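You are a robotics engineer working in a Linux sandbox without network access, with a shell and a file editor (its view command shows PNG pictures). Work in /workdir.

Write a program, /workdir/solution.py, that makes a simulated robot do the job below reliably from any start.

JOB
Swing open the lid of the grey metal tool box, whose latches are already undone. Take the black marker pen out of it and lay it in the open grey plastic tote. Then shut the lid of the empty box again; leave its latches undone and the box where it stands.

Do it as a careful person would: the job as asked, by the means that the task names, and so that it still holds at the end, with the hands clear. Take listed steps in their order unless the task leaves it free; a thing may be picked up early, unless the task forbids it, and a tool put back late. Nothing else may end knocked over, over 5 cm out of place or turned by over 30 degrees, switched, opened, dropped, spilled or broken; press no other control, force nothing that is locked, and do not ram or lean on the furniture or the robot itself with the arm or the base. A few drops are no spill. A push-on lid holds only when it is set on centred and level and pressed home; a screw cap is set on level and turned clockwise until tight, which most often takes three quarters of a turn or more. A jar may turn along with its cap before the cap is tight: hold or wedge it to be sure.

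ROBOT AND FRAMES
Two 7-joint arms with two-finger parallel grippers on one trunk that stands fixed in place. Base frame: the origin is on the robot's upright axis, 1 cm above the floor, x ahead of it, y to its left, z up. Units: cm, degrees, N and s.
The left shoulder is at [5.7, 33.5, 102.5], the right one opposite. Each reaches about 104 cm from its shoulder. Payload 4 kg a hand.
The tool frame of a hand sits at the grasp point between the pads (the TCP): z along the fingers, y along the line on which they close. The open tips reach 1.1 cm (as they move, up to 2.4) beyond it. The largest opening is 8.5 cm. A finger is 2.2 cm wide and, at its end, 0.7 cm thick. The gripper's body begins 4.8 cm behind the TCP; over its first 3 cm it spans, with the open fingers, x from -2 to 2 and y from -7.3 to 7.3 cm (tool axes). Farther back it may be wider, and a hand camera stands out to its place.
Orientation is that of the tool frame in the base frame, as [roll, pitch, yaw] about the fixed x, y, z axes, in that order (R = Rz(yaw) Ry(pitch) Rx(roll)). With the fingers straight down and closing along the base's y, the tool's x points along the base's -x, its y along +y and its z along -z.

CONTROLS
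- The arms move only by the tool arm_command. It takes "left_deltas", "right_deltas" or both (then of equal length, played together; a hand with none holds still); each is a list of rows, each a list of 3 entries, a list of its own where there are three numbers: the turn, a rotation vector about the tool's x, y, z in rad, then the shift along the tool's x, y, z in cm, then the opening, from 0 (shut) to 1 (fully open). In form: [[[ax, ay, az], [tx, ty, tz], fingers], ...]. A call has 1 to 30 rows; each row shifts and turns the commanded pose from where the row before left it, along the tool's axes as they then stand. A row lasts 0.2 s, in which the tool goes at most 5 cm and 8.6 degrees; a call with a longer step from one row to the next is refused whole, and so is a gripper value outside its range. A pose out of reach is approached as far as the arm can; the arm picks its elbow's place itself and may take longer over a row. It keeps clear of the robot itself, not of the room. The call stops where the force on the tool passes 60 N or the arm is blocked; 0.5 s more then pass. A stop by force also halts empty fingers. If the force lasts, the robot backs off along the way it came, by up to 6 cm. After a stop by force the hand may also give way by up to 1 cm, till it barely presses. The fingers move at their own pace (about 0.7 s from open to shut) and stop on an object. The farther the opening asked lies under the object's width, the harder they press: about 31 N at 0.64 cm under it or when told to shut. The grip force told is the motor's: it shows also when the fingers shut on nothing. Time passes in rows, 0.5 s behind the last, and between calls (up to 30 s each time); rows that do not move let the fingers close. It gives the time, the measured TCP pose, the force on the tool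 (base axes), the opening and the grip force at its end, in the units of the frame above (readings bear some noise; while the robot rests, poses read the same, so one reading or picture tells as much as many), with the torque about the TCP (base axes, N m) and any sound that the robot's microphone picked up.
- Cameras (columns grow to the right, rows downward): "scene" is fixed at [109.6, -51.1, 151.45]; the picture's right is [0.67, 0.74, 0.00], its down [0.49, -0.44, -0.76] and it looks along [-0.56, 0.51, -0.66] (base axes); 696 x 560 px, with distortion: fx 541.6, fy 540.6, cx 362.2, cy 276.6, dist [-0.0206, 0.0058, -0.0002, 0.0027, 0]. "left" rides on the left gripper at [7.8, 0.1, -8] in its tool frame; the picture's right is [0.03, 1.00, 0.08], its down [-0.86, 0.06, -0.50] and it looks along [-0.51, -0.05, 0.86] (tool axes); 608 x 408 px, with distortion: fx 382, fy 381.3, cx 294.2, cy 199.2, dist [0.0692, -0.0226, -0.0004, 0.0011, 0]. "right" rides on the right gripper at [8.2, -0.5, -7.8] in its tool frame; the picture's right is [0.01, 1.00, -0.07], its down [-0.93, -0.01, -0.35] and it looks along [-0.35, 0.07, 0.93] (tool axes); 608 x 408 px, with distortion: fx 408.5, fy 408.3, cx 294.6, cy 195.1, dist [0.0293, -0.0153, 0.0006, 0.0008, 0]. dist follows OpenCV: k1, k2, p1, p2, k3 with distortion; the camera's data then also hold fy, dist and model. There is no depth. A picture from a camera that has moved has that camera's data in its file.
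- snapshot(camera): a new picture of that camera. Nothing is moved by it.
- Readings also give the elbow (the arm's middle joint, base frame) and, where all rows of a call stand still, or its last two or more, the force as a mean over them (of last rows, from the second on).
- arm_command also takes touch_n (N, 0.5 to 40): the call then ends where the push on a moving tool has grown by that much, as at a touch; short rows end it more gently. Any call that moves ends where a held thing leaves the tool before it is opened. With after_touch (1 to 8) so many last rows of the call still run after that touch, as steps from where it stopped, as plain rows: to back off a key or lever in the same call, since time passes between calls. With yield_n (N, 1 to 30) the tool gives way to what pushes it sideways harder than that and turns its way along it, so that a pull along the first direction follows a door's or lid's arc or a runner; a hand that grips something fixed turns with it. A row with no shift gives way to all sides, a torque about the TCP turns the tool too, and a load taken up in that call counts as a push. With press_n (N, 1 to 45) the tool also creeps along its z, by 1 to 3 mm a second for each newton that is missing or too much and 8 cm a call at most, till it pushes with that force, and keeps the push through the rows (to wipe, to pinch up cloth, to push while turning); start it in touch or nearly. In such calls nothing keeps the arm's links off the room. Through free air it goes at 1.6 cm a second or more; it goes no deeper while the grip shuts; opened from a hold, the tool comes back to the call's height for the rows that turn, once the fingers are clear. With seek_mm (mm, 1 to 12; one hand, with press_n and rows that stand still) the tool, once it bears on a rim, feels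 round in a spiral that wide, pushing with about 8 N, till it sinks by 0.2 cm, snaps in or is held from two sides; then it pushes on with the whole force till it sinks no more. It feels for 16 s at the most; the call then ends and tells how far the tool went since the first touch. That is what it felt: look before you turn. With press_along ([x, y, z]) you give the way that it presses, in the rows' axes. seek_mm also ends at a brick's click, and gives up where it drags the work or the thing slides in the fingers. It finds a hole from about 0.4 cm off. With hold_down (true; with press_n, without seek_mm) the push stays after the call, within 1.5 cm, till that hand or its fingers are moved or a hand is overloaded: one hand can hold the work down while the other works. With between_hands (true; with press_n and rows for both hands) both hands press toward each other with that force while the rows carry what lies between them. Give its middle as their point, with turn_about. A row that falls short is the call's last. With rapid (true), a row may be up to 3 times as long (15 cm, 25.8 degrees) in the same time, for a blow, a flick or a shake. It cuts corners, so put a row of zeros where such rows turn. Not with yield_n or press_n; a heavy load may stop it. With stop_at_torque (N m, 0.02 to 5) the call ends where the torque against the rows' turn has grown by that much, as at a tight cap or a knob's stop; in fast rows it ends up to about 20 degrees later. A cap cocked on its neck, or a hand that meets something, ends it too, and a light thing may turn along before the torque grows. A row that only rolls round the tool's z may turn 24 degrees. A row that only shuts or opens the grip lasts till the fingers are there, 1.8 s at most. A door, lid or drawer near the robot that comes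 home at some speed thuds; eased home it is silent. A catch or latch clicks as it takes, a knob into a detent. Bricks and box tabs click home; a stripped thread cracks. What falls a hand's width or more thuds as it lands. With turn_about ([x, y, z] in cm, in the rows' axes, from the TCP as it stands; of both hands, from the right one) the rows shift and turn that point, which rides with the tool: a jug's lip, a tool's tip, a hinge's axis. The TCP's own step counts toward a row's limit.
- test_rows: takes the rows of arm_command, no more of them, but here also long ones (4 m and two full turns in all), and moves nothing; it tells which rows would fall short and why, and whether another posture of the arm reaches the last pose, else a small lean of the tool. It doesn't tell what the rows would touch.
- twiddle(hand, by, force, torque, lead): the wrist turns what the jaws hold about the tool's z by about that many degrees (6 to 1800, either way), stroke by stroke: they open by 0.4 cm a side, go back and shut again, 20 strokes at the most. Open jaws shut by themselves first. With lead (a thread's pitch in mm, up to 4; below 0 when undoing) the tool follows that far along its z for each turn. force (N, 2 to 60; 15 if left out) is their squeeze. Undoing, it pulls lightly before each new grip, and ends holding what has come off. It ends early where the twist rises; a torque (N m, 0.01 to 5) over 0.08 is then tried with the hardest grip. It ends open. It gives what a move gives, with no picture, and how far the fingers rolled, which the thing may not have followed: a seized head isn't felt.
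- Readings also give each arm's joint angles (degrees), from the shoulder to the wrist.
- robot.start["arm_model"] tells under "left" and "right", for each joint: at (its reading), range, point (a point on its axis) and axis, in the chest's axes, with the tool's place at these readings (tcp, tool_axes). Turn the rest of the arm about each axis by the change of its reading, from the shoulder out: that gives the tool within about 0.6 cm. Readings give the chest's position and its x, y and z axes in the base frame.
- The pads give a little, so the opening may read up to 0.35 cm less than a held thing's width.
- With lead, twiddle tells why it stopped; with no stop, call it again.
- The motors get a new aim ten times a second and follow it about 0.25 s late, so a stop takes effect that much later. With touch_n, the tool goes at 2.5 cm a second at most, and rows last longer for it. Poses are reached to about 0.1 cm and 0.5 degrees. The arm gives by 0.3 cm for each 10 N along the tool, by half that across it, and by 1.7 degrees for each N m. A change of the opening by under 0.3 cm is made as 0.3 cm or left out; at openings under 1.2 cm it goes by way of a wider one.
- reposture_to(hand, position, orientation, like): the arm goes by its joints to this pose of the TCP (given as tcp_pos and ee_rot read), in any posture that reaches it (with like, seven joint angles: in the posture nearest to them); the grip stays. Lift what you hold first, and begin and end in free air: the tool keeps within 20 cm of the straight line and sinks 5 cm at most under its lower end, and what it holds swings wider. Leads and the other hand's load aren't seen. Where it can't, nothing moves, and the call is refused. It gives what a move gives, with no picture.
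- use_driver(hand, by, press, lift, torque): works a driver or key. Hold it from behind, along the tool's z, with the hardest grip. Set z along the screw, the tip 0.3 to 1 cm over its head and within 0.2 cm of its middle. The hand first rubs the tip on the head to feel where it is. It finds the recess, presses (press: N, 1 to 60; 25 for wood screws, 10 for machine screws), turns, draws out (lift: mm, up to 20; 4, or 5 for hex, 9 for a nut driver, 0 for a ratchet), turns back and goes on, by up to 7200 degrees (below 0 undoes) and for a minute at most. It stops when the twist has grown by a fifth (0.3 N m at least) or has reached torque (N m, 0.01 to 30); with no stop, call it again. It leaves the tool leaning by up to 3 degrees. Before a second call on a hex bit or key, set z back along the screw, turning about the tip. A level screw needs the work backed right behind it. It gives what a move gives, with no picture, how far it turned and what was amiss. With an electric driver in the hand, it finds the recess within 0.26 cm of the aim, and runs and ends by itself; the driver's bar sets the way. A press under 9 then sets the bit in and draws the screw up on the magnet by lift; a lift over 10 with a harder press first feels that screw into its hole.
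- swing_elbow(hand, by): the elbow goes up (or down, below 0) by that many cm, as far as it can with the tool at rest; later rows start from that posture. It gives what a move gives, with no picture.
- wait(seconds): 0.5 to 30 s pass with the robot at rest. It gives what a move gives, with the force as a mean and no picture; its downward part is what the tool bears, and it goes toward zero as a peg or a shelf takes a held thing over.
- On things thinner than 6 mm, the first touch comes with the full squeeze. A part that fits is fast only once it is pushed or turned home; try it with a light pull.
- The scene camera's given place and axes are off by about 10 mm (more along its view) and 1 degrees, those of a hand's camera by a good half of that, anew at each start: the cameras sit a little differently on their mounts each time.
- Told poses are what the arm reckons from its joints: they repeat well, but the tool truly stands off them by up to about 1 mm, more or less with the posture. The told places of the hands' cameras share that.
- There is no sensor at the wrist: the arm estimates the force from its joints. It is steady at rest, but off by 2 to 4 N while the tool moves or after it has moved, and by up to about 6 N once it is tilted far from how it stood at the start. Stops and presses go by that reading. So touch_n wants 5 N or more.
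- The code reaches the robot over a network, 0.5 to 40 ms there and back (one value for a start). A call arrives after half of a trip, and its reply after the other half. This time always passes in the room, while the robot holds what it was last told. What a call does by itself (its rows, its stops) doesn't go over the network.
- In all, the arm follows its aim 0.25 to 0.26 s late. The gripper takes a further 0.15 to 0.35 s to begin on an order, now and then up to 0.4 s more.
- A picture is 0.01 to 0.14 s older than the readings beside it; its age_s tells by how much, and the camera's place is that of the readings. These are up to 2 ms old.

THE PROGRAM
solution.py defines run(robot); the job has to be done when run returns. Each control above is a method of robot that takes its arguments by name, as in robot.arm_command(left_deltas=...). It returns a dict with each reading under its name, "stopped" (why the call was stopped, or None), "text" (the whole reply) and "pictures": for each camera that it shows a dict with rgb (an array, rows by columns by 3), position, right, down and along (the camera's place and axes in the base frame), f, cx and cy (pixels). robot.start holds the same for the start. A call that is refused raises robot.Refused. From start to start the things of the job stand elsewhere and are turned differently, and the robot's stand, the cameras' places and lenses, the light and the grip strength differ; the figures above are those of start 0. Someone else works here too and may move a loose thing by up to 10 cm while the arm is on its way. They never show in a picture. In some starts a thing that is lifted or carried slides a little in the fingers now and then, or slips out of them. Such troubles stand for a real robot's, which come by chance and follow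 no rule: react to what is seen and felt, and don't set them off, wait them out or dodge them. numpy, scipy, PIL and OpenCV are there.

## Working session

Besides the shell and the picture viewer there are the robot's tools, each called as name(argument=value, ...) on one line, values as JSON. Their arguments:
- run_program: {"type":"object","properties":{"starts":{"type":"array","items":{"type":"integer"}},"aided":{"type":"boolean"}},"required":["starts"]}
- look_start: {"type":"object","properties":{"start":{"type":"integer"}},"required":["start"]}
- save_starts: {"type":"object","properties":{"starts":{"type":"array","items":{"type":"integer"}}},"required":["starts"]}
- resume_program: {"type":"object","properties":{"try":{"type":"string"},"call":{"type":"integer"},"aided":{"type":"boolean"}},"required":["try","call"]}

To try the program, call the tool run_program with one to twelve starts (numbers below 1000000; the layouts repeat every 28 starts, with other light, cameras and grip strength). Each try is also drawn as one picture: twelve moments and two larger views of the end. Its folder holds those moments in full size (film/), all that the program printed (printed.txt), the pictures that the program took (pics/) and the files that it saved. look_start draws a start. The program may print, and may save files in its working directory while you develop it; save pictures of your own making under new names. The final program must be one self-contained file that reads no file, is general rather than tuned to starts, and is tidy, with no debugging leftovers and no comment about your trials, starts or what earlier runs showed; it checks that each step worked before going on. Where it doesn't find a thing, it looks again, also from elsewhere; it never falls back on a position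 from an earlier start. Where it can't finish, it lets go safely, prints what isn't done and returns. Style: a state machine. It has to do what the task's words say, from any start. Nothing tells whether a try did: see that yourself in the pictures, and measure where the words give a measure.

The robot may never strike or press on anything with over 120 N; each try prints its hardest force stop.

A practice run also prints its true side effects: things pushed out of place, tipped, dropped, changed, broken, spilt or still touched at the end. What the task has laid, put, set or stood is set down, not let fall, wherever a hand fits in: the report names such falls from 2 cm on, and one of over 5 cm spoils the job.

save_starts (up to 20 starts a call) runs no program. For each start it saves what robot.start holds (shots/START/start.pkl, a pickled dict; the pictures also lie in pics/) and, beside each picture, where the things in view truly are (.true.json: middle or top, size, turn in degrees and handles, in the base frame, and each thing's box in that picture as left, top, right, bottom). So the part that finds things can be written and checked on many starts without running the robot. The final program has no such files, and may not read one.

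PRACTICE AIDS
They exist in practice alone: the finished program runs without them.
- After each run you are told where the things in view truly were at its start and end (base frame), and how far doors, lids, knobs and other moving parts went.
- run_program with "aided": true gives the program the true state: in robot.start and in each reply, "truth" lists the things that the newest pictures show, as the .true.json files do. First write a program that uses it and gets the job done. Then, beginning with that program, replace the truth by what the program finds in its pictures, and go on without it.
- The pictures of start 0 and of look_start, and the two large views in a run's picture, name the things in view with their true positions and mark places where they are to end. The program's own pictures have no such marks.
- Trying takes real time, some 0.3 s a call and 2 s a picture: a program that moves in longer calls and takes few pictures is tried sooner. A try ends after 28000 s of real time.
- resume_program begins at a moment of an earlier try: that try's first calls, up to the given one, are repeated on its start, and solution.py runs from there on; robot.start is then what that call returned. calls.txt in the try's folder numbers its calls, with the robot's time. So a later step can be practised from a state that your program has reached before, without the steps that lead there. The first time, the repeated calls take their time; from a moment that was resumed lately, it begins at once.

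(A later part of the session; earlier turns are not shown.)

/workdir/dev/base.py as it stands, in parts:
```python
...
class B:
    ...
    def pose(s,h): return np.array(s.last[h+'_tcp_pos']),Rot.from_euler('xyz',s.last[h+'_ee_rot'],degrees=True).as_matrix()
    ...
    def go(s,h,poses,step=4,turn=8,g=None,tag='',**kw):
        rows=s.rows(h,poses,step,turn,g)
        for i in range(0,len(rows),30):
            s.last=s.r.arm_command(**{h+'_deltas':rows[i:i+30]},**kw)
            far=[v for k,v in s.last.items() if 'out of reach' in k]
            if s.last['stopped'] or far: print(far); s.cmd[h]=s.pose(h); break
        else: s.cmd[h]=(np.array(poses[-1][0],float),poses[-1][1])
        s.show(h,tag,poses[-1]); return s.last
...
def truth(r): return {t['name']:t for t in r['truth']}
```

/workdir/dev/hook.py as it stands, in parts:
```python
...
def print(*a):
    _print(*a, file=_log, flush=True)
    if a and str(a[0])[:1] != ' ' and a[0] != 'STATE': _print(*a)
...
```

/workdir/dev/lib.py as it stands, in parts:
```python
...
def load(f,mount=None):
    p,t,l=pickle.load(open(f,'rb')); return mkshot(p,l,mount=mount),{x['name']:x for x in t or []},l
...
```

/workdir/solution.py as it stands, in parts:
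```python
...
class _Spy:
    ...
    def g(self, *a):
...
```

```bash
cd /workdir && awk '/STATE take_pen/{f=1} f' runs/012_start13/log.txt | cut -c1-230 | head -40; cut -c1-150 runs/012_start19/calls.txt | sed -n 62,76p; cat dev/base.py | head -40
```

```text
STATE take_pen
    arm l 88.9 [59.9, 22.49, 98.07] F [-0.5, 0.8, -1.5] w 4.45 q [143, -57, 99, 76, 37, 78, 55] 105.0 
    shot 13 left
    arm l 92.0 [59.96, 22.46, 83.16] F [0.8, 0.7, 0.0] w 4.45 q [143, -67, 108, 86, 47, 61, 54] 105.0 
    shot 14 left
    arm l 94.1 [59.92, 22.58, 79.66] F [0.2, 1.2, -0.5] w 4.45 q [144, -70, 110, 88, 49, 58, 53] 105.0 
    arm l 96.2 [59.89, 22.59, 78.17] F [0.5, 1.0, 0.2] w 4.45 q [144, -71, 111, 88, 50, 56, 53] 105.0 
    arm l 97.7 [59.91, 22.6, 78.2] F [0.5, 0.6, 0.3] w 1.68 q [144, -71, 111, 88, 51, 56, 53] 105.0 
    arm l 99.4 [59.96, 22.55, 93.04] F [0.6, 0.9, -0.6] w 1.68 q [143, -60, 102, 80, 40, 71, 55] 105.0 
      TRUTH marker pen [59.8, 21.7, 76.3] -89.0 -> [59.9, 21.7, 91.2] -89.0 [90.3, 92.1]
  pen (array([59.94, 21.79, 76.2 ]), -89, 0) held (array([ 0.  , -0.03,  2.16]), 22) true [59.9, 21.7, 91.2] -89.0
STATE carry_pen
    test: left hand would fall short: row 5, 6, 7, 8, 9, 10, 11, 12, 13 (row 5: joint 1 at its end (1 is at the shoulder); short by 1.7 cm and 0.0 degrees; another posture of the arm reaches the last pose)
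    test: left hand would fall short: row 6, 7, 8, 9, 10, 11, 12, 13 (row 6: joint 1 at its end (1 is at the shoulder); short by 4.9 cm and 0.0 degrees; another posture of the arm reaches the last pose)
    test: left hand would fall short: row 10, 11, 12, 13 (row 10: joint 1 at its end (1 is at the shoulder); short by 2.1 cm and 1.0 degrees; another posture of the arm reaches the last pose)
    test: left hand would fall short: row 5, 6, 7, 8, 9, 10, 11, 12, 13 (row 5: joint 1 at its end (1 is at the shoulder); short by 1.7 cm and 0.0 degrees; another posture of the arm reaches the last pose)
    test: left hand would fall short: row 6, 7, 8, 9, 10, 11, 12, 13 (row 6: joint 1 at its end (1 is at the shoulder); short by 4.9 cm and 0.0 degrees; another posture of the arm reaches the last pose)
    test: left hand would fall short: row 10, 11, 12, 13 (row 10: joint 1 at its end (1 is at the shoulder); short by 2.0 cm and 0.0 degrees; another posture of the arm reaches the last pose)
    test: left hand would fall short: row 5, 6, 7, 8, 9, 10, 11, 12, 13 (row 5: joint 1 at its end (1 is at the shoulder); short by 1.7 cm and 0.0 degrees; another posture of the arm reaches the last pose)
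    test: left hand would fall short: row 6, 7, 8, 9, 10, 11, 12, 13 (row 6: joint 1 at its end (1 is at the shoulder); short by 4.9 cm and 0.0 degrees; another posture of the arm reaches the last pose)
    test: left hand would fall short: row 10, 11, 12, 13 (row 10: joint 1 at its end (1 is at the shoulder); short by 1.6 cm and 2.0 degrees; another posture of the arm reaches the last pose)
    test: left hand would fall short: row 5, 6, 7, 8, 9, 10, 11, 12, 13 (row 5: joint 1 at its end (1 is at the shoulder); short by 1.7 cm and 0.0 degrees; another posture of the arm reaches the last pose)
    test: left hand would fall short: row 6, 7, 8, 9, 10, 11, 12, 13 (row 6: joint 1 at its end (1 is at the shoulder); short by 4.9 cm and 0.0 degrees; another posture of the arm reaches the last pose)
    test: left hand would fall short: row 10, 11, 12, 13 (row 10: joint 1 at its end (1 is at the shoulder); short by 3.5 cm and 1.0 degrees; another posture of the arm reaches the last pose)
    test: left hand would fall short: row 5, 6, 7, 8, 9, 10, 11, 12, 13 (row 5: joint 1 at its end (1 is at the shoulder); short by 1.7 cm and 0.0 degrees; another posture of the arm reaches the last pose)
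    test: left hand would fall short: row 6, 7, 8, 9, 10, 11, 12, 13 (row 6: joint 1 at its end (1 is at the shoulder); short by 4.9 cm and 0.0 degrees; another posture of the arm reaches the last pose)
    test: left hand would fall short: row 10, 11, 12, 13 (row 10: joint 1 at its end (1 is at the shoulder); short by 3.1 cm and 5.0 degrees; another posture of the arm reaches the last pose)
    test: left hand would fall short: row 5, 6, 7, 8, 9, 10, 11, 12, 13 (row 5: joint 1 at its end (1 is at the shoulder); short by 1.7 cm and 0.0 degrees; another posture of the arm reaches the last pose)
    test: left hand would fall short: row 6, 7, 8, 9, 10, 11, 12, 13 (row 6: joint 1 at its end (1 is at the shoulder); short by 4.9 cm and 0.0 degrees; another posture of the arm reaches the last pose)
    test: left hand would fall short: row 10, 11, 12, 13 (row 10: joint 1 at its end (1 is at the shoulder); short by 0.9 cm and 1.0 degrees; another posture of the arm reaches the last pose)
    test: left hand would fall short: row 5, 6, 7, 8, 9, 10, 11, 12, 13 (row 5: joint 1 at its end (1 is at the shoulder); short by 1.7 cm and 0.0 degrees; another posture of the arm reaches the last pose)
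    test: left hand would fall short: row 6, 7, 8, 9, 10, 11, 12, 13 (row 6: joint 1 at its end (1 is at the shoulder); short by 4.9 cm and 0.0 degrees; another posture of the arm reaches the last pose)
    test: left hand would fall short: row 10, 11, 12, 13 (row 10: joint 1 at its end (1 is at the shoulder); short by 2.0 cm and 1.0 degrees; another posture of the arm reaches the last pose)
    test: left hand would fall short: row 5, 6, 7, 8, 9, 10, 11, 12, 13 (row 5: joint 1 at its end (1 is at the shoulder); short by 1.7 cm and 0.0 degrees; another posture of the arm reaches the last pose)
    test: left hand would fall short: row 6, 7, 8, 9, 10, 11, 12, 13 (row 6: joint 1 at its end (1 is at the shoulder); short by 4.9 cm and 0.0 degrees; another posture of the arm reaches the last pose)
    test: left hand would fall short: row 10, 11, 12, 13 (row 10: joint 1 at its end (1 is at the shoulder); short by 1.3 cm and 0.0 degrees; another posture of the arm reaches the last pose)
    test: left hand would fall short: row 5, 6, 7, 8, 9, 10, 11, 12, 13 (row 5: joint 1 at its end (1 is at the shoulder); short by 1.7 cm and 0.0 degrees; another posture of the arm reaches the last pose)
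    test: left hand would fall short: row 6, 7, 8, 9, 10, 11, 12, 13 (row 6: joint 1 at its end (1 is at the shoulder); short by 4.9 cm and 0.0 degrees; another posture of the arm reaches the last pose)
    test: left hand would fall short: row 10, 11, 12, 13 (row 10: joint 1 at its end (1 is at the shoulder); short by 1.2 cm and 0.0 degrees; another posture of the arm reaches the last pose)
    test: left hand would fall short: row 5, 6, 7, 8, 9, 10, 11, 12, 13 (row 5: joint 1 at its end (1 is at the shoulder); short by 1.7 cm and 0.0 degrees; another posture of the arm reaches the last pose)
62 92.0 s wait
63 92.0 s snapshot
64 94.0 s arm_command
65 95.0 s wait
66 95.0 s snapshot
67 96.2 s arm_command
68 98.3 s arm_command
69 99.8 s arm_command
70 101.3 s arm_command
71 101.5 s test_rows
72 105.8 s arm_command
73 106.8 s wait
74 106.8 s snapshot
75 108.8 s arm_command
76 111.5 s arm_command
import numpy as np, cv2, pickle
from scipy.spatial.transform import Rotation as Rot
def rx(a): return Rot.from_euler('x',a,degrees=True).as_matrix()
def ry(a): return Rot.from_euler('y',a,degrees=True).as_matrix()
def rz(a): return Rot.from_euler('z',a,degrees=True).as_matrix()
DOWN=np.diag([-1.,1,-1])
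class B:
    def __init__(s,robot):
        s.r=robot; s.last=robot.start; s.g={h:min(1,s.last[h+'_gripper_width']/8.5) for h in('left','right')}; s.n=0; s.cmd={h:s.pose(h) for h in s.g}
    def pose(s,h): return np.array(s.last[h+'_tcp_pos']),Rot.from_euler('xyz',s.last[h+'_ee_rot'],degrees=True).as_matrix()
    def rows(s,h,poses,step=4,turn=8,g=None):
        p,R=s.cmd[h]; rows=[]
        if g is not None: s.g[h]=g
        for q,S in poses:
            q=np.array(q,float); rv=Rot.from_matrix(R.T@S).as_rotvec()
            n=max(1,int(np.ceil(max(np.linalg.norm(q-p)/step,np.degrees(np.linalg.norm(rv))/turn))))
            d=(q-p)/n
            for i in range(n):
                rows.append([(rv/n).tolist(),(R.T@d).tolist(),s.g[h]]); R=R@Rot.from_rotvec(rv/n).as_matrix()
            p=q
        return rows
    def go(s,h,poses,step=4,turn=8,g=None,tag='',**kw):
        rows=s.rows(h,poses,step,turn,g)
        for i in range(0,len(rows),30):
            s.last=s.r.arm_command(**{h+'_deltas':rows[i:i+30]},**kw)
            far=[v for k,v in s.last.items() if 'out of reach' in k]
            if s.last['stopped'] or far: print(far); s.cmd[h]=s.pose(h); break
        else: s.cmd[h]=(np.array(poses[-1][0],float),poses[-1][1])
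        s.show(h,tag,poses[-1]); return s.last
    def show(s,h,tag,t=None):
        p,R=s.pose(h); L=s.last
        e='' if t is None else f"err {np.round(p-t[0],2)} {np.degrees(Rot.from_matrix(R.T@t[1]).magnitude()):.1f}"
        print(tag,h,'t',L['t'],p,e,'F',L[h+'_wrist_force'],'M',L[h+'_moment'],'w',L[h+'_gripper_width'],L[h+'_gripper_force'],'q',[round(x) for x in L[h+'_joint angles']],L['stopped'],[v for k,v in L.items() if 'sound' in k or 'heard' in k],[t['now'] for t in L.get('truth',[]) if t['name']=='tool box lid'])
    def grip(s,h,g,tag='grip'):
        s.g[h]=g; s.last=s.r.arm_command(**{h+'_deltas':[[[0,0,0],[0,0,0],g]]*2}); s.show(h,tag)
    def snap(s,c,name):
        r=s.r.snapshot(camera=c); pickle.dump((r['pictures'][c],r.get('truth'),{k:v for k,v in s.last.items() if k!='pictures'}),open(name+'.pkl','wb')); return r
def truth(r): return {t['name']:t for t in r['truth']}
```

```bash
cd /workdir && grep "STATE\|arm l" runs/012_start13/log.txt | head -36 | sed 's/F \[[^]]*\]//' | cut -c1-120; python3 - <<'EOF'
import pickle
s=pickle.load(open('/workdir/shots/13/start.pkl','rb'))
m=s['arm_model']['left']
for k,v in m.items(): print(k,v)
print(s['left_joint angles'], s['left_tcp_pos'], s['left_ee_rot'])
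import glob
for i in range(0,28):
    s=pickle.load(open(f'/workdir/shots/{i}/start.pkl','rb'))
    print(i,[round(x) for x in s['left_joint angles']],[round(x) for x in s['left_tcp_pos']],[round(x) for x in s['right_joint angles']],[round(x) for x in s['right_tcp_pos']])
EOF
```

```text
STATE stand_aside
STATE find_box
    arm l 10.1 [54.43, 21.3, 124.61]  w 8.53 q [146, -5, 127, 74, 10, 72, -14] -0.0 
STATE survey_box
    arm l 16.2 [50.62, 25.23, 114.37]  w 8.53 q [143, 2, 133, 97, 6, 57, -68] -0.0 
    arm l 22.0 [49.78, 18.13, 114.26]  w 8.53 q [147, -13, 121, 83, 10, 74, 53] -0.0 
    arm l 26.7 [45.62, 20.99, 109.51]  w 8.53 q [140, 26, 138, 130, -41, 23, 28] -0.0 
STATE feel_lid
    arm l 32.2 [53.6, 21.71, 93.33]  w 8.53 q [50, 42, 64, 89, -39, 74, 19] -0.0 
    arm l 35.9 [53.63, 21.65, 92.12]  w 8.53 q [49, 43, 63, 90, -40, 72, 19] -0.0 stopped in row 16 (left hand): the for
    arm l 36.8 [53.56, 21.66, 96.07]  w 8.53 q [50, 40, 64, 86, -36, 77, 17] -0.0 
    arm l 39.2 [45.46, 21.59, 93.92]  w 8.53 q [88, 14, 68, 141, -45, -4, 21] -0.0 
STATE open_lid
    arm l 42.4 [45.46, 21.55, 93.94]  w 8.53 q [88, 14, 69, 141, -45, -4, 21] -0.0 
    arm l 44.8 [48.02, 21.6, 90.84]  w 8.53 q [56, 18, 35, 140, -32, -12, 7] -0.0 
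    arm l 46.3 [48.02, 21.61, 90.84]  w 6.05 q [56, 18, 36, 140, -32, -12, 7] -0.0 
    arm l 52.8 [74.69, 21.95, 107.83]  w 6.05 q [34, 46, 61, 51, -44, 77, 10] 100.1 
    arm l 58.1 [76.39, 21.98, 107.38]  w 6.05 q [30, 49, 60, 44, -44, 80, 8] 104.5 
    arm l 59.8 [76.48, 22.04, 107.49]  w 8.47 q [30, 49, 60, 44, -44, 80, 7] 105.0 
    arm l 60.9 [74.95, 21.91, 111.17]  w 8.47 q [29, 46, 60, 41, -43, 85, 6] 105.0 
STATE check_box
    arm l 63.1 [55.09, 21.07, 117.72]  w 8.47 q [83, 10, 81, 87, -12, 60, 1] 105.0 
STATE find_tote
    arm l 68.2 [55.53, -16.83, 117.55]  w 8.47 q [74, 39, 61, 49, -34, 72, -12] 105.0 
    arm l 71.9 [56.06, -20.51, 116.64]  w 8.47 q [68, 46, 60, 33, -36, 81, -24] 105.0 
STATE find_pen
    arm l 77.8 [59.37, 15.21, 112.25]  w 8.47 q [58, 27, 64, 74, -29, 73, 6] 105.0 
    arm l 82.2 [52.29, 26.96, 111.57]  w 8.47 q [87, -7, 73, 104, 12, 47, -14] 105.0 
STATE take_pen
    arm l 88.9 [59.9, 22.49, 98.07]  w 4.45 q [143, -57, 99, 76, 37, 78, 55] 105.0 
    arm l 92.0 [59.96, 22.46, 83.16]  w 4.45 q [143, -67, 108, 86, 47, 61, 54] 105.0 
    arm l 94.1 [59.92, 22.58, 79.66]  w 4.45 q [144, -70, 110, 88, 49, 58, 53] 105.0 
    arm l 96.2 [59.89, 22.59, 78.17]  w 4.45 q [144, -71, 111, 88, 50, 56, 53] 105.0 
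    arm l 97.7 [59.91, 22.6, 78.2]  w 1.68 q [144, -71, 111, 88, 51, 56, 53] 105.0 
    arm l 99.4 [59.96, 22.55, 93.04]  w 1.68 q [143, -60, 102, 80, 40, 71, 55] 105.0 
STATE carry_pen
at [127.65, -33.86, 81.79, 78.93, 34.65, 103.79, 141.65]
range [[-175.0, 175.0], [-126.0, 126.0], [-175.0, 175.0], [2.0, 145.0], [-175.0, 175.0], [-117.0, 117.0], [-175.0, 175.0]]
point [[6.0, 33.0, -12.84], [6.43, 32.67, 0.0], [14.09, 41.56, 17.47], [20.86, 50.49, 35.29], [36.38, 37.6, 40.59], [44.45, 31.22, 43.11], [44.44, 31.23, 26.36]]
axis [[0.0, 0.0, -1.0], [0.7917, -0.6109, 0.0], [0.3404, 0.4412, 0.8304], [0.6152, 0.5634, -0.5515], [0.7633, -0.6008, 0.2376], [0.6184, 0.7859, 0.001], [-0.0001, 0.0013, -1.0]]
slides [False, False, False, False, False, False, False]
tcp [44.44, 31.25, 12.16]
tool_axes [[-1.0, -0.0027, 0.0001], [-0.0027, 1.0, 0.0013], [-0.0001, 0.0013, -1.0]]
[127.7, -33.9, 81.8, 78.9, 34.7, 103.8, 141.7] [44.43, 31.24, 114.64] [179.9, 0.0, -179.9]
0 [-32, 12, -61, 79, 10, 95, 152] [40, 23, 115] [40, 14, 0, 62, 0, 104, 139] [37, -6, 120]
1 [1, 5, -16, 87, 1, 88, 163] [39, 24, 112] [42, 15, 0, 75, 0, 90, 138] [37, -5, 112]
2 [-3, 3, -16, 77, 1, 101, 167] [38, 26, 119] [39, 12, -1, 77, 0, 91, 140] [37, -7, 113]
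3 [78, -17, 54, 83, 14, 106, 159] [32, 33, 121] [24, 23, -15, 68, 6, 90, 142] [45, -7, 110]
4 [-14, 5, -31, 80, 2, 96, 164] [39, 25, 117] [37, 13, -4, 73, 1, 95, 139] [37, -7, 115]
5 [-29, 11, -58, 78, 10, 95, 153] [40, 23, 116] [38, 14, -4, 67, 1, 99, 139] [37, -6, 117]
6 [56, -8, 44, 87, 6, 100, 168] [34, 31, 118] [44, 18, 0, 69, 0, 92, 135] [38, -1, 113]
7 [2, 12, -26, 80, 5, 90, 153] [42, 18, 113] [14, 20, -24, 69, 8, 92, 143] [45, -11, 113]
8 [-46, 20, -87, 78, 20, 100, 143] [39, 24, 117] [35, 11, -5, 69, 1, 100, 141] [37, -9, 118]
9 [43, -1, 15, 76, 0, 105, 152] [32, 19, 122] [39, 12, 0, 68, 0, 100, 141] [37, -8, 118]
10 [-74, 22, -112, 82, 22, 106, 147] [34, 31, 120] [44, 17, 0, 72, 0, 91, 136] [38, -2, 112]
11 [81, -13, 60, 82, 11, 104, 161] [34, 31, 121] [44, 17, 0, 73, 0, 90, 136] [38, -3, 112]
12 [-12, 9, -36, 78, 5, 95, 157] [40, 22, 116] [18, 22, -22, 72, 8, 88, 141] [45, -8, 109]
13 [128, -34, 82, 79, 35, 104, 142] [44, 31, 115] [8, 20, -31, 75, 10, 88, 142] [44, -12, 110]
14 [106, -25, 62, 83, 23, 108, 142] [34, 30, 120] [41, 15, -1, 65, 0, 100, 138] [37, -5, 118]
15 [121, -15, 87, 77, 16, 104, 150] [38, 25, 120] [28, 24, -11, 63, 4, 94, 143] [46, -6, 112]
16 [-34, 14, -67, 82, 13, 92, 149] [40, 22, 114] [25, 23, -15, 62, 6, 95, 142] [45, -7, 113]
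17 [28, 0, 0, 72, 0, 108, 152] [33, 19, 123] [34, 7, -1, 72, 0, 101, 145] [36, -12, 119]
18 [129, -35, 82, 80, 35, 103, 140] [45, 31, 114] [14, 20, -26, 68, 9, 94, 142] [45, -11, 113]
19 [108, -24, 66, 85, 23, 104, 142] [36, 29, 118] [34, 9, -3, 76, 0, 96, 143] [36, -11, 116]
20 [8, 0, -1, 82, 0, 98, 170] [37, 28, 118] [15, 20, -22, 68, 7, 94, 144] [45, -11, 113]
21 [7, 0, -3, 86, 0, 94, 170] [37, 27, 116] [20, 21, -19, 66, 7, 93, 143] [45, -9, 113]
22 [112, -20, 90, 81, 21, 98, 161] [41, 35, 116] [41, 15, -1, 72, 0, 92, 138] [37, -5, 114]
23 [8, -1, 0, 82, 0, 99, 172] [36, 29, 119] [45, 18, 1, 72, 0, 90, 136] [38, -2, 111]
24 [88, -6, 72, 78, 6, 104, 165] [36, 28, 121] [37, 10, -1, 74, 0, 96, 142] [36, -9, 116]
25 [-66, 19, -103, 75, 20, 109, 149] [35, 30, 122] [42, 15, -1, 70, 0, 94, 138] [37, -4, 114]
26 [-56, 28, -106, 84, 28, 103, 134] [37, 28, 116] [39, 13, -2, 66, 0, 101, 140] [37, -7, 118]
27 [30, -2, 3, 74, 0, 108, 154] [32, 20, 123] [40, 13, 0, 66, 0, 101, 140] [37, -7, 119]
```

```bash
cd /workdir && cat dev/base.py > solution.py && cat >> solution.py <<'EOF'
def run(robot):
    b=B(robot); b.g['left']=0
    def rel():
        r=robot.snapshot(camera='left'); t=truth(r).get('marker pen'); p,R=b.pose('left')
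        print('   pen in hand', t and np.round((np.array(t['centre'])-p)@R,2), t and t['foot_top_z'], b.last['left_gripper_width'], b.last['left_gripper_force'])
    rel()
    p,R=b.pose('left')
    b.go('left',[(p+[0,0,8],R)]); p,R=b.pose('left')
    for d in ([0,0,10.],[0,10.,0],[4,0,0],[0,0,14.]):
        d=(R.T@np.array(d)); z=[0,0,0]
        rows=[[z,d.tolist(),0],[z,(-d).tolist(),0]]*15
        b.last=robot.arm_command(left_deltas=rows,rapid=True); print(b.last['t'],b.last['stopped']); rel()
EOF
```

```text
(no output)
```

resume_program(try="runs/012_start19", call=70, aided=true)

```text
start 19: the program crashed; ended at 128 s after 9 calls; force stops 0; side effects: marker is still touched; picture: runs/013_start19/film.png
truly, at the start (base frame, cm): tool box lid middle [63.5, 23.3, 91.4], turned to -0.0 degrees (shut 0.0, open 105.0); grey tote middle [65.1, -18.5, 82.3], turned -89.0 degrees; left tool box latch middle [53.6, 31.8, 85.6], turned to 80.0 degrees (shut 0.0, open 80.0); right tool box latch middle [53.6, 10.2, 85.6], turned to 80.0 degrees (shut 0.0, open 80.0)
truly, at the end (base frame, cm): tool box lid middle [78.7, 23.4, 96.6], turned to 105.0 degrees (shut 0.0, open 105.0); marker pen middle [63.4, 23.3, 100.1], turned -90.0 degrees; grey tote middle [65.1, -18.5, 82.3], turned -89.0 degrees; left tool box latch middle [53.5, 31.9, 85.6], turned to 80.0 degrees (shut 0.0, open 80.0); tool box middle [63.6, 23.4, 82.4], turned -180.0 degrees; right tool box latch middle [53.5, 10.2, 85.6], turned to 80.0 degrees (shut 0.0, open 80.0); bench scale tare button middle [79.4, 28.8, 78.2], slid to -0.0 (shut 0.0, open 0.2); bench scale middle [87.8, 34.6, 77.2], turned -88.0 degrees; lot ticket middle [82.4, 48.7, 76.3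], turned -86.0 degrees; perforated left midsole middle [94.5, 15.3, 77.8], turned -93.0 degrees; black rubber string middle [77.4, -5.3, 76.4]; untrimmed left sole middle [91.6, -0.1, 80.6], turned -86.0 degrees
truly, parts that move: tool box lid turns from 0 (shut) to 105 (open) degrees: -0 at the start, -0 to 105 on the way, 105 at the end; left tool box latch turns from 0 (shut) to 80 (open) degrees: 80 at the start, 80 to 80 on the way, 80 at the end; right tool box latch turns from 0 (shut) to 80 (open) degrees: 80 at the start, 80 to 80 on the way, 80 at the end; bench scale tare button slides from 0 (shut) to 2 (open) mm: -0 at the start, -0 to -0 on the way, -0 at the end
   pen in hand [0.03 0.14 2.02] [91.1, 93.0] 1.67 30.6
 left t 102.3 [ 63.59  24.19 101.98] err [0.04 0.01 0.02] 0.0 F [1.0, 0.3, 0.2] M [0.05, 0.17, 0.09] w 1.67 31.3 q [2, 39, 11, 59, -29, 86, 100] None [] [105.0]
114.3 None
   pen in hand [0.1  0.15 2.05] [99.1, 101.0] 1.67 30.9
120.9 None
   pen in hand [0.14 0.12 2.12] [99.1, 101.0] 1.67 30.7
128.2 None
   pen in hand [0.08 0.2  2.01] [99.2, 101.1] 1.67 30.2
Traceback (most recent call last):
  File "solution.py", line 50, in run
    b.last=robot.arm_command(left_deltas=rows,rapid=True); print(b.last['t'],b.last['stopped']); rel()
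           ~~~~~~~~~~~~~~~~~^^^^^^^^^^^^^^^^^^^^^^^^^^^^^
Refused: row 29 steps farther than a row can; nothing moved
```

```bash
cd /workdir && cat dev/mont.py dev/lib.py dev/t7.py; ls runs/012_start16/*.pkl runs/012_start17/*.pkl | tr '\n' ' '; python3 - <<'EOF'
import pickle,cv2,numpy as np
fs=['runs/012_start16/p15_find_pen_l.pkl','runs/012_start16/p16_find_pen_l.pkl','runs/012_start17/p09_find_tote_l.pkl','runs/012_start17/p20_find_pen_l.pkl']
ims=[np.asarray(pickle.load(open('/workdir/'+f,'rb'))[0]['rgb'])[...,::-1] for f in fs]
cv2.imwrite('/workdir/dev/v.png',np.vstack([np.hstack(ims[:2]),np.hstack(ims[2:])]))
EOF
```

```text
import sys,pickle,cv2,numpy as np
out=sys.argv[1]; nc=int(sys.argv[2]); sc=float(sys.argv[3]); ims=[]
for f in sys.argv[4:]:
    im=pickle.load(open(f,'rb'))[0]['rgb'][...,::-1] if f.endswith('pkl') else cv2.imread(f)
    k=min(608/im.shape[1],408/im.shape[0])*sc; im=cv2.resize(im,None,fx=k,fy=k,interpolation=cv2.INTER_AREA if k<1 else cv2.INTER_CUBIC)
    c=np.zeros((int(408*sc)+1,int(608*sc)+1,3),np.uint8); c[:im.shape[0],:im.shape[1]]=im
    cv2.putText(c,f.replace('runs/','').replace('pics/','')[-34:],(4,14),0,0.45,(0,255,255),1); ims.append(c)
while len(ims)%nc: ims.append(ims[0]*0)
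cv2.imwrite(out,np.vstack([np.hstack(ims[i:i+nc]) for i in range(0,len(ims),nc)]))
import pickle,glob,json,sys,time
exec(''.join(open(f).read() for f in sorted(glob.glob('/workdir/src/*.py'))))
np.set_printoptions(precision=2,suppress=True,linewidth=170)
def mkshot(p,l,h='left',mount=None):
    R=Rotation.from_euler('xyz',l[h+'_ee_rot'],degrees=True).as_matrix()
    return Shot(p,mount,Pose(np.array(l[h+'_tcp_pos']),R),[corners(b) for b in finger_blocks(l[h+'_gripper_width'],0.7 if mount is None else 0.15)])
def load(f,mount=None):
    p,t,l=pickle.load(open(f,'rb')); return mkshot(p,l,mount=mount),{x['name']:x for x in t or []},l
def start_truth(s):
    T={}
    for k in (s%28,s%28+28):
        for f in glob.glob(f'/workdir/shots/{k}/pics/*.true.json'):
            for t in json.load(open(f))['things']: T[t['name']]=t
    return T
def true_box(T,T0=None):
    L=T['tool box lid']; T0=T0 or T
    d=np.array(T0['left tool box latch']['pivot'])-T0['right tool box latch']['pivot']
    s=T0['tool box']['size'][1]/40 if 'tool box' in T0 else np.linalg.norm(d)/22.56
    return Place(np.array(L['pivot']),np.degrees(np.arctan2(-d[0],d[1])),s)
def draw(outs,txt=''):
    im=np.clip(outs[0].shot.rgb[...,::-1]*(0.9+0.4*outs[0].shot.clear[...,None]),0,255).astype(np.uint8).copy()
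    for o in outs:
        for p,f,v in zip(o.pixels,o.found,o.visible):
            if v: cv2.circle(im,tuple(np.rint(p*16).astype(int)),24,(0,255,0) if f else (0,0,255),-1,cv2.LINE_AA,4)
    cv2.putText(im,txt,(4,18),0,0.6,(0,255,255),2); return im
def sheet(ims,nc=3,sc=1,out='/workdir/dev/v.png'):
    ims=[cv2.resize(i,None,fx=sc,fy=sc,interpolation=cv2.INTER_AREA) for i in ims]
    while len(ims)%nc: ims.append(ims[0]*0)
    cv2.imwrite(out,np.vstack([np.hstack(ims[i:i+nc]) for i in range(0,len(ims),nc)]))
def err(p,q): return np.r_[p.origin-q.origin,p.yaw-q.yaw,100*(p.scale-q.scale)]

class FakeRobot:
    def __init__(s,k): s.start=pickle.load(open(f'/workdir/shots/{k}/start.pkl','rb'))
exec(open('/workdir/dev/lib.py').read())
def job(k):
    j=Job(FakeRobot(k)); T=start_truth(k); j.box=true_box(T); t=T['grey tote']; j.tote=Place(np.array(t['centre'][:2]+[t['foot_top_z'][1]]),wrap(t['yaw']+90,180),t['size'][0]/35.5)
    j.clutter=[(Pose(np.array([-9.75,5.85,-.8] if k==12 else [9.2,-6,-.3]),turn(Z,-65)),np.array([3.5,1.4,10.5]))]; return j
def ang(p): return [round(heading_of(p)),round(slope(p.axes[:,0])),round(slope(p.axes[:,1]))]
if __name__=='__main__':
  for k in (12,7,3):
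    j=job(k); b=j.box; t=time.time(); fz=j.bench_z+.35; h=j.carry_height
    pitch=best_pitch(j.hand,j.tote,fz,j.obstacles,h); print(k,'pitch',pitch,round(time.time()-t,1),'gap',round(-b.local(j.tote.world((0,Tote.HALF_Y,0)))[1]*b.scale-20*b.scale,1))
    def pen(x,y,z,hd,sl,dx=0,dy=0): return Marker.along(b.world((x,y,Box.FLOOR))+b.axes@(dx,dy,z),turn(Z,b.yaw+hd)@turn(Y,-sl)@X)
    for name,p in dict(norm=pen(-10,0,.9,-90,0),lean=pen(-10,-19.7,6.5,-90,66,0,3),end=pen(-10,-19.7,.9,-90,0,0,6.8),cross=pen(-10,0,.9,0,0),front=pen(-19.4,0,.9,-90,0,3),back=pen(-.5,0,.9,-90,0,-3),
        gaplean=pen(-10,-20,6.1,90,66,0,-3),gapflat=pen(-10,-20,.5,0,0,0,-4),rim=pen(-10,-20,12.9*b.scale,-90,0,0,-3),tote=Marker.along(j.tote.world((0,13,-5)),j.tote.axes@(0,.4,.9))).items():
        t=time.time(); g=plan_grasp(j.hand,p,j.floor_under(p.origin),j.obstacles,h,pitch); t1=time.time()
        if not g: print('  ',name,'no grasp',round(t1-t,1)); continue
        held=Marker(g[0].local(p.origin),g[0].axes.T@p.axes); w=layings(j.hand,held,j.tote,fz,j.obstacles,h,heading_of(g[0]))
        print('  ',name,ang(g[0]),g[1],held.origin,round(level_pitch(held.axis)),'lay',len(w),w and (round(w[0][0],1).item(),ang(w[0][1][0]),j.tote.local(w[0][1][0].origin),j.tote.local(w[0][1][-1].origin)),round(t1-t,1),round(time.time()-t1,1))
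runs/012_start16/p01_find_box_l.pkl runs/012_start16/p02_survey_box_l.pkl runs/012_start16/p03_survey_box_l.pkl runs/012_start16/p04_survey_box_l.pkl runs/012_start16/p05_survey_box_l.pkl runs/012_start16/p06_open_lid_l.pkl runs/012_start16/p07_check_box_l.pkl runs/012_start16/p08_find_tote_l.pkl runs/012_start16/p09_find_tote_l.pkl runs/012_start16/p10_find_tote_r.pkl runs/012_start16/p11_find_pen_l.pkl runs/012_start16/p12_find_pen_l.pkl runs/012_start16/p13_take_pen_l.pkl runs/012_start16/p14_take_pen_l.pkl runs/012_start16/p15_find_pen_l.pkl runs/012_start16/p16_find_pen_l.pkl runs/012_start16/p17_check_box_l.pkl runs/012_start16/p18_shut_lid_l.pkl runs/012_start16/p19_check_box_l.pkl runs/012_start17/p01_find_box_l.pkl runs/012_start17/p02_survey_box_l.pkl runs/012_start17/p03_survey_box_l.pkl runs/012_start17/p04_survey_box_l.pkl runs/012_start17/p05_survey_box_l.pkl runs/012_start17/p06_open_lid_l.pkl runs/012_start17/p07_check_box_l.pkl runs/012_start17/p08_find_tote_l.pkl runs/012_start17/p09_find_tote_l.pkl runs/012_start17/p10_find_tote_r.pkl runs/012_start17/p11_find_pen_l.pkl runs/012_start17/p12_find_pen_l.pkl runs/012_start17/p13_take_pen_l.pkl runs/012_start17/p14_take_pen_l.pkl runs/012_start17/p15_find_pen_l.pkl runs/012_start17/p16_find_pen_l.pkl runs/012_start17/p17_take_pen_l.pkl runs/012_start17/p18_take_pen_l.pkl runs/012_start17/p19_carry_pen_r.pkl runs/012_start17/p20_find_pen_l.pkl runs/012_start17/p21_find_pen_l.pkl runs/012_start17/p22_check_box_l.pkl runs/012_start17/p23_shut_lid_l.pkl runs/012_start17/p24_check_box_l.pkl 
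```

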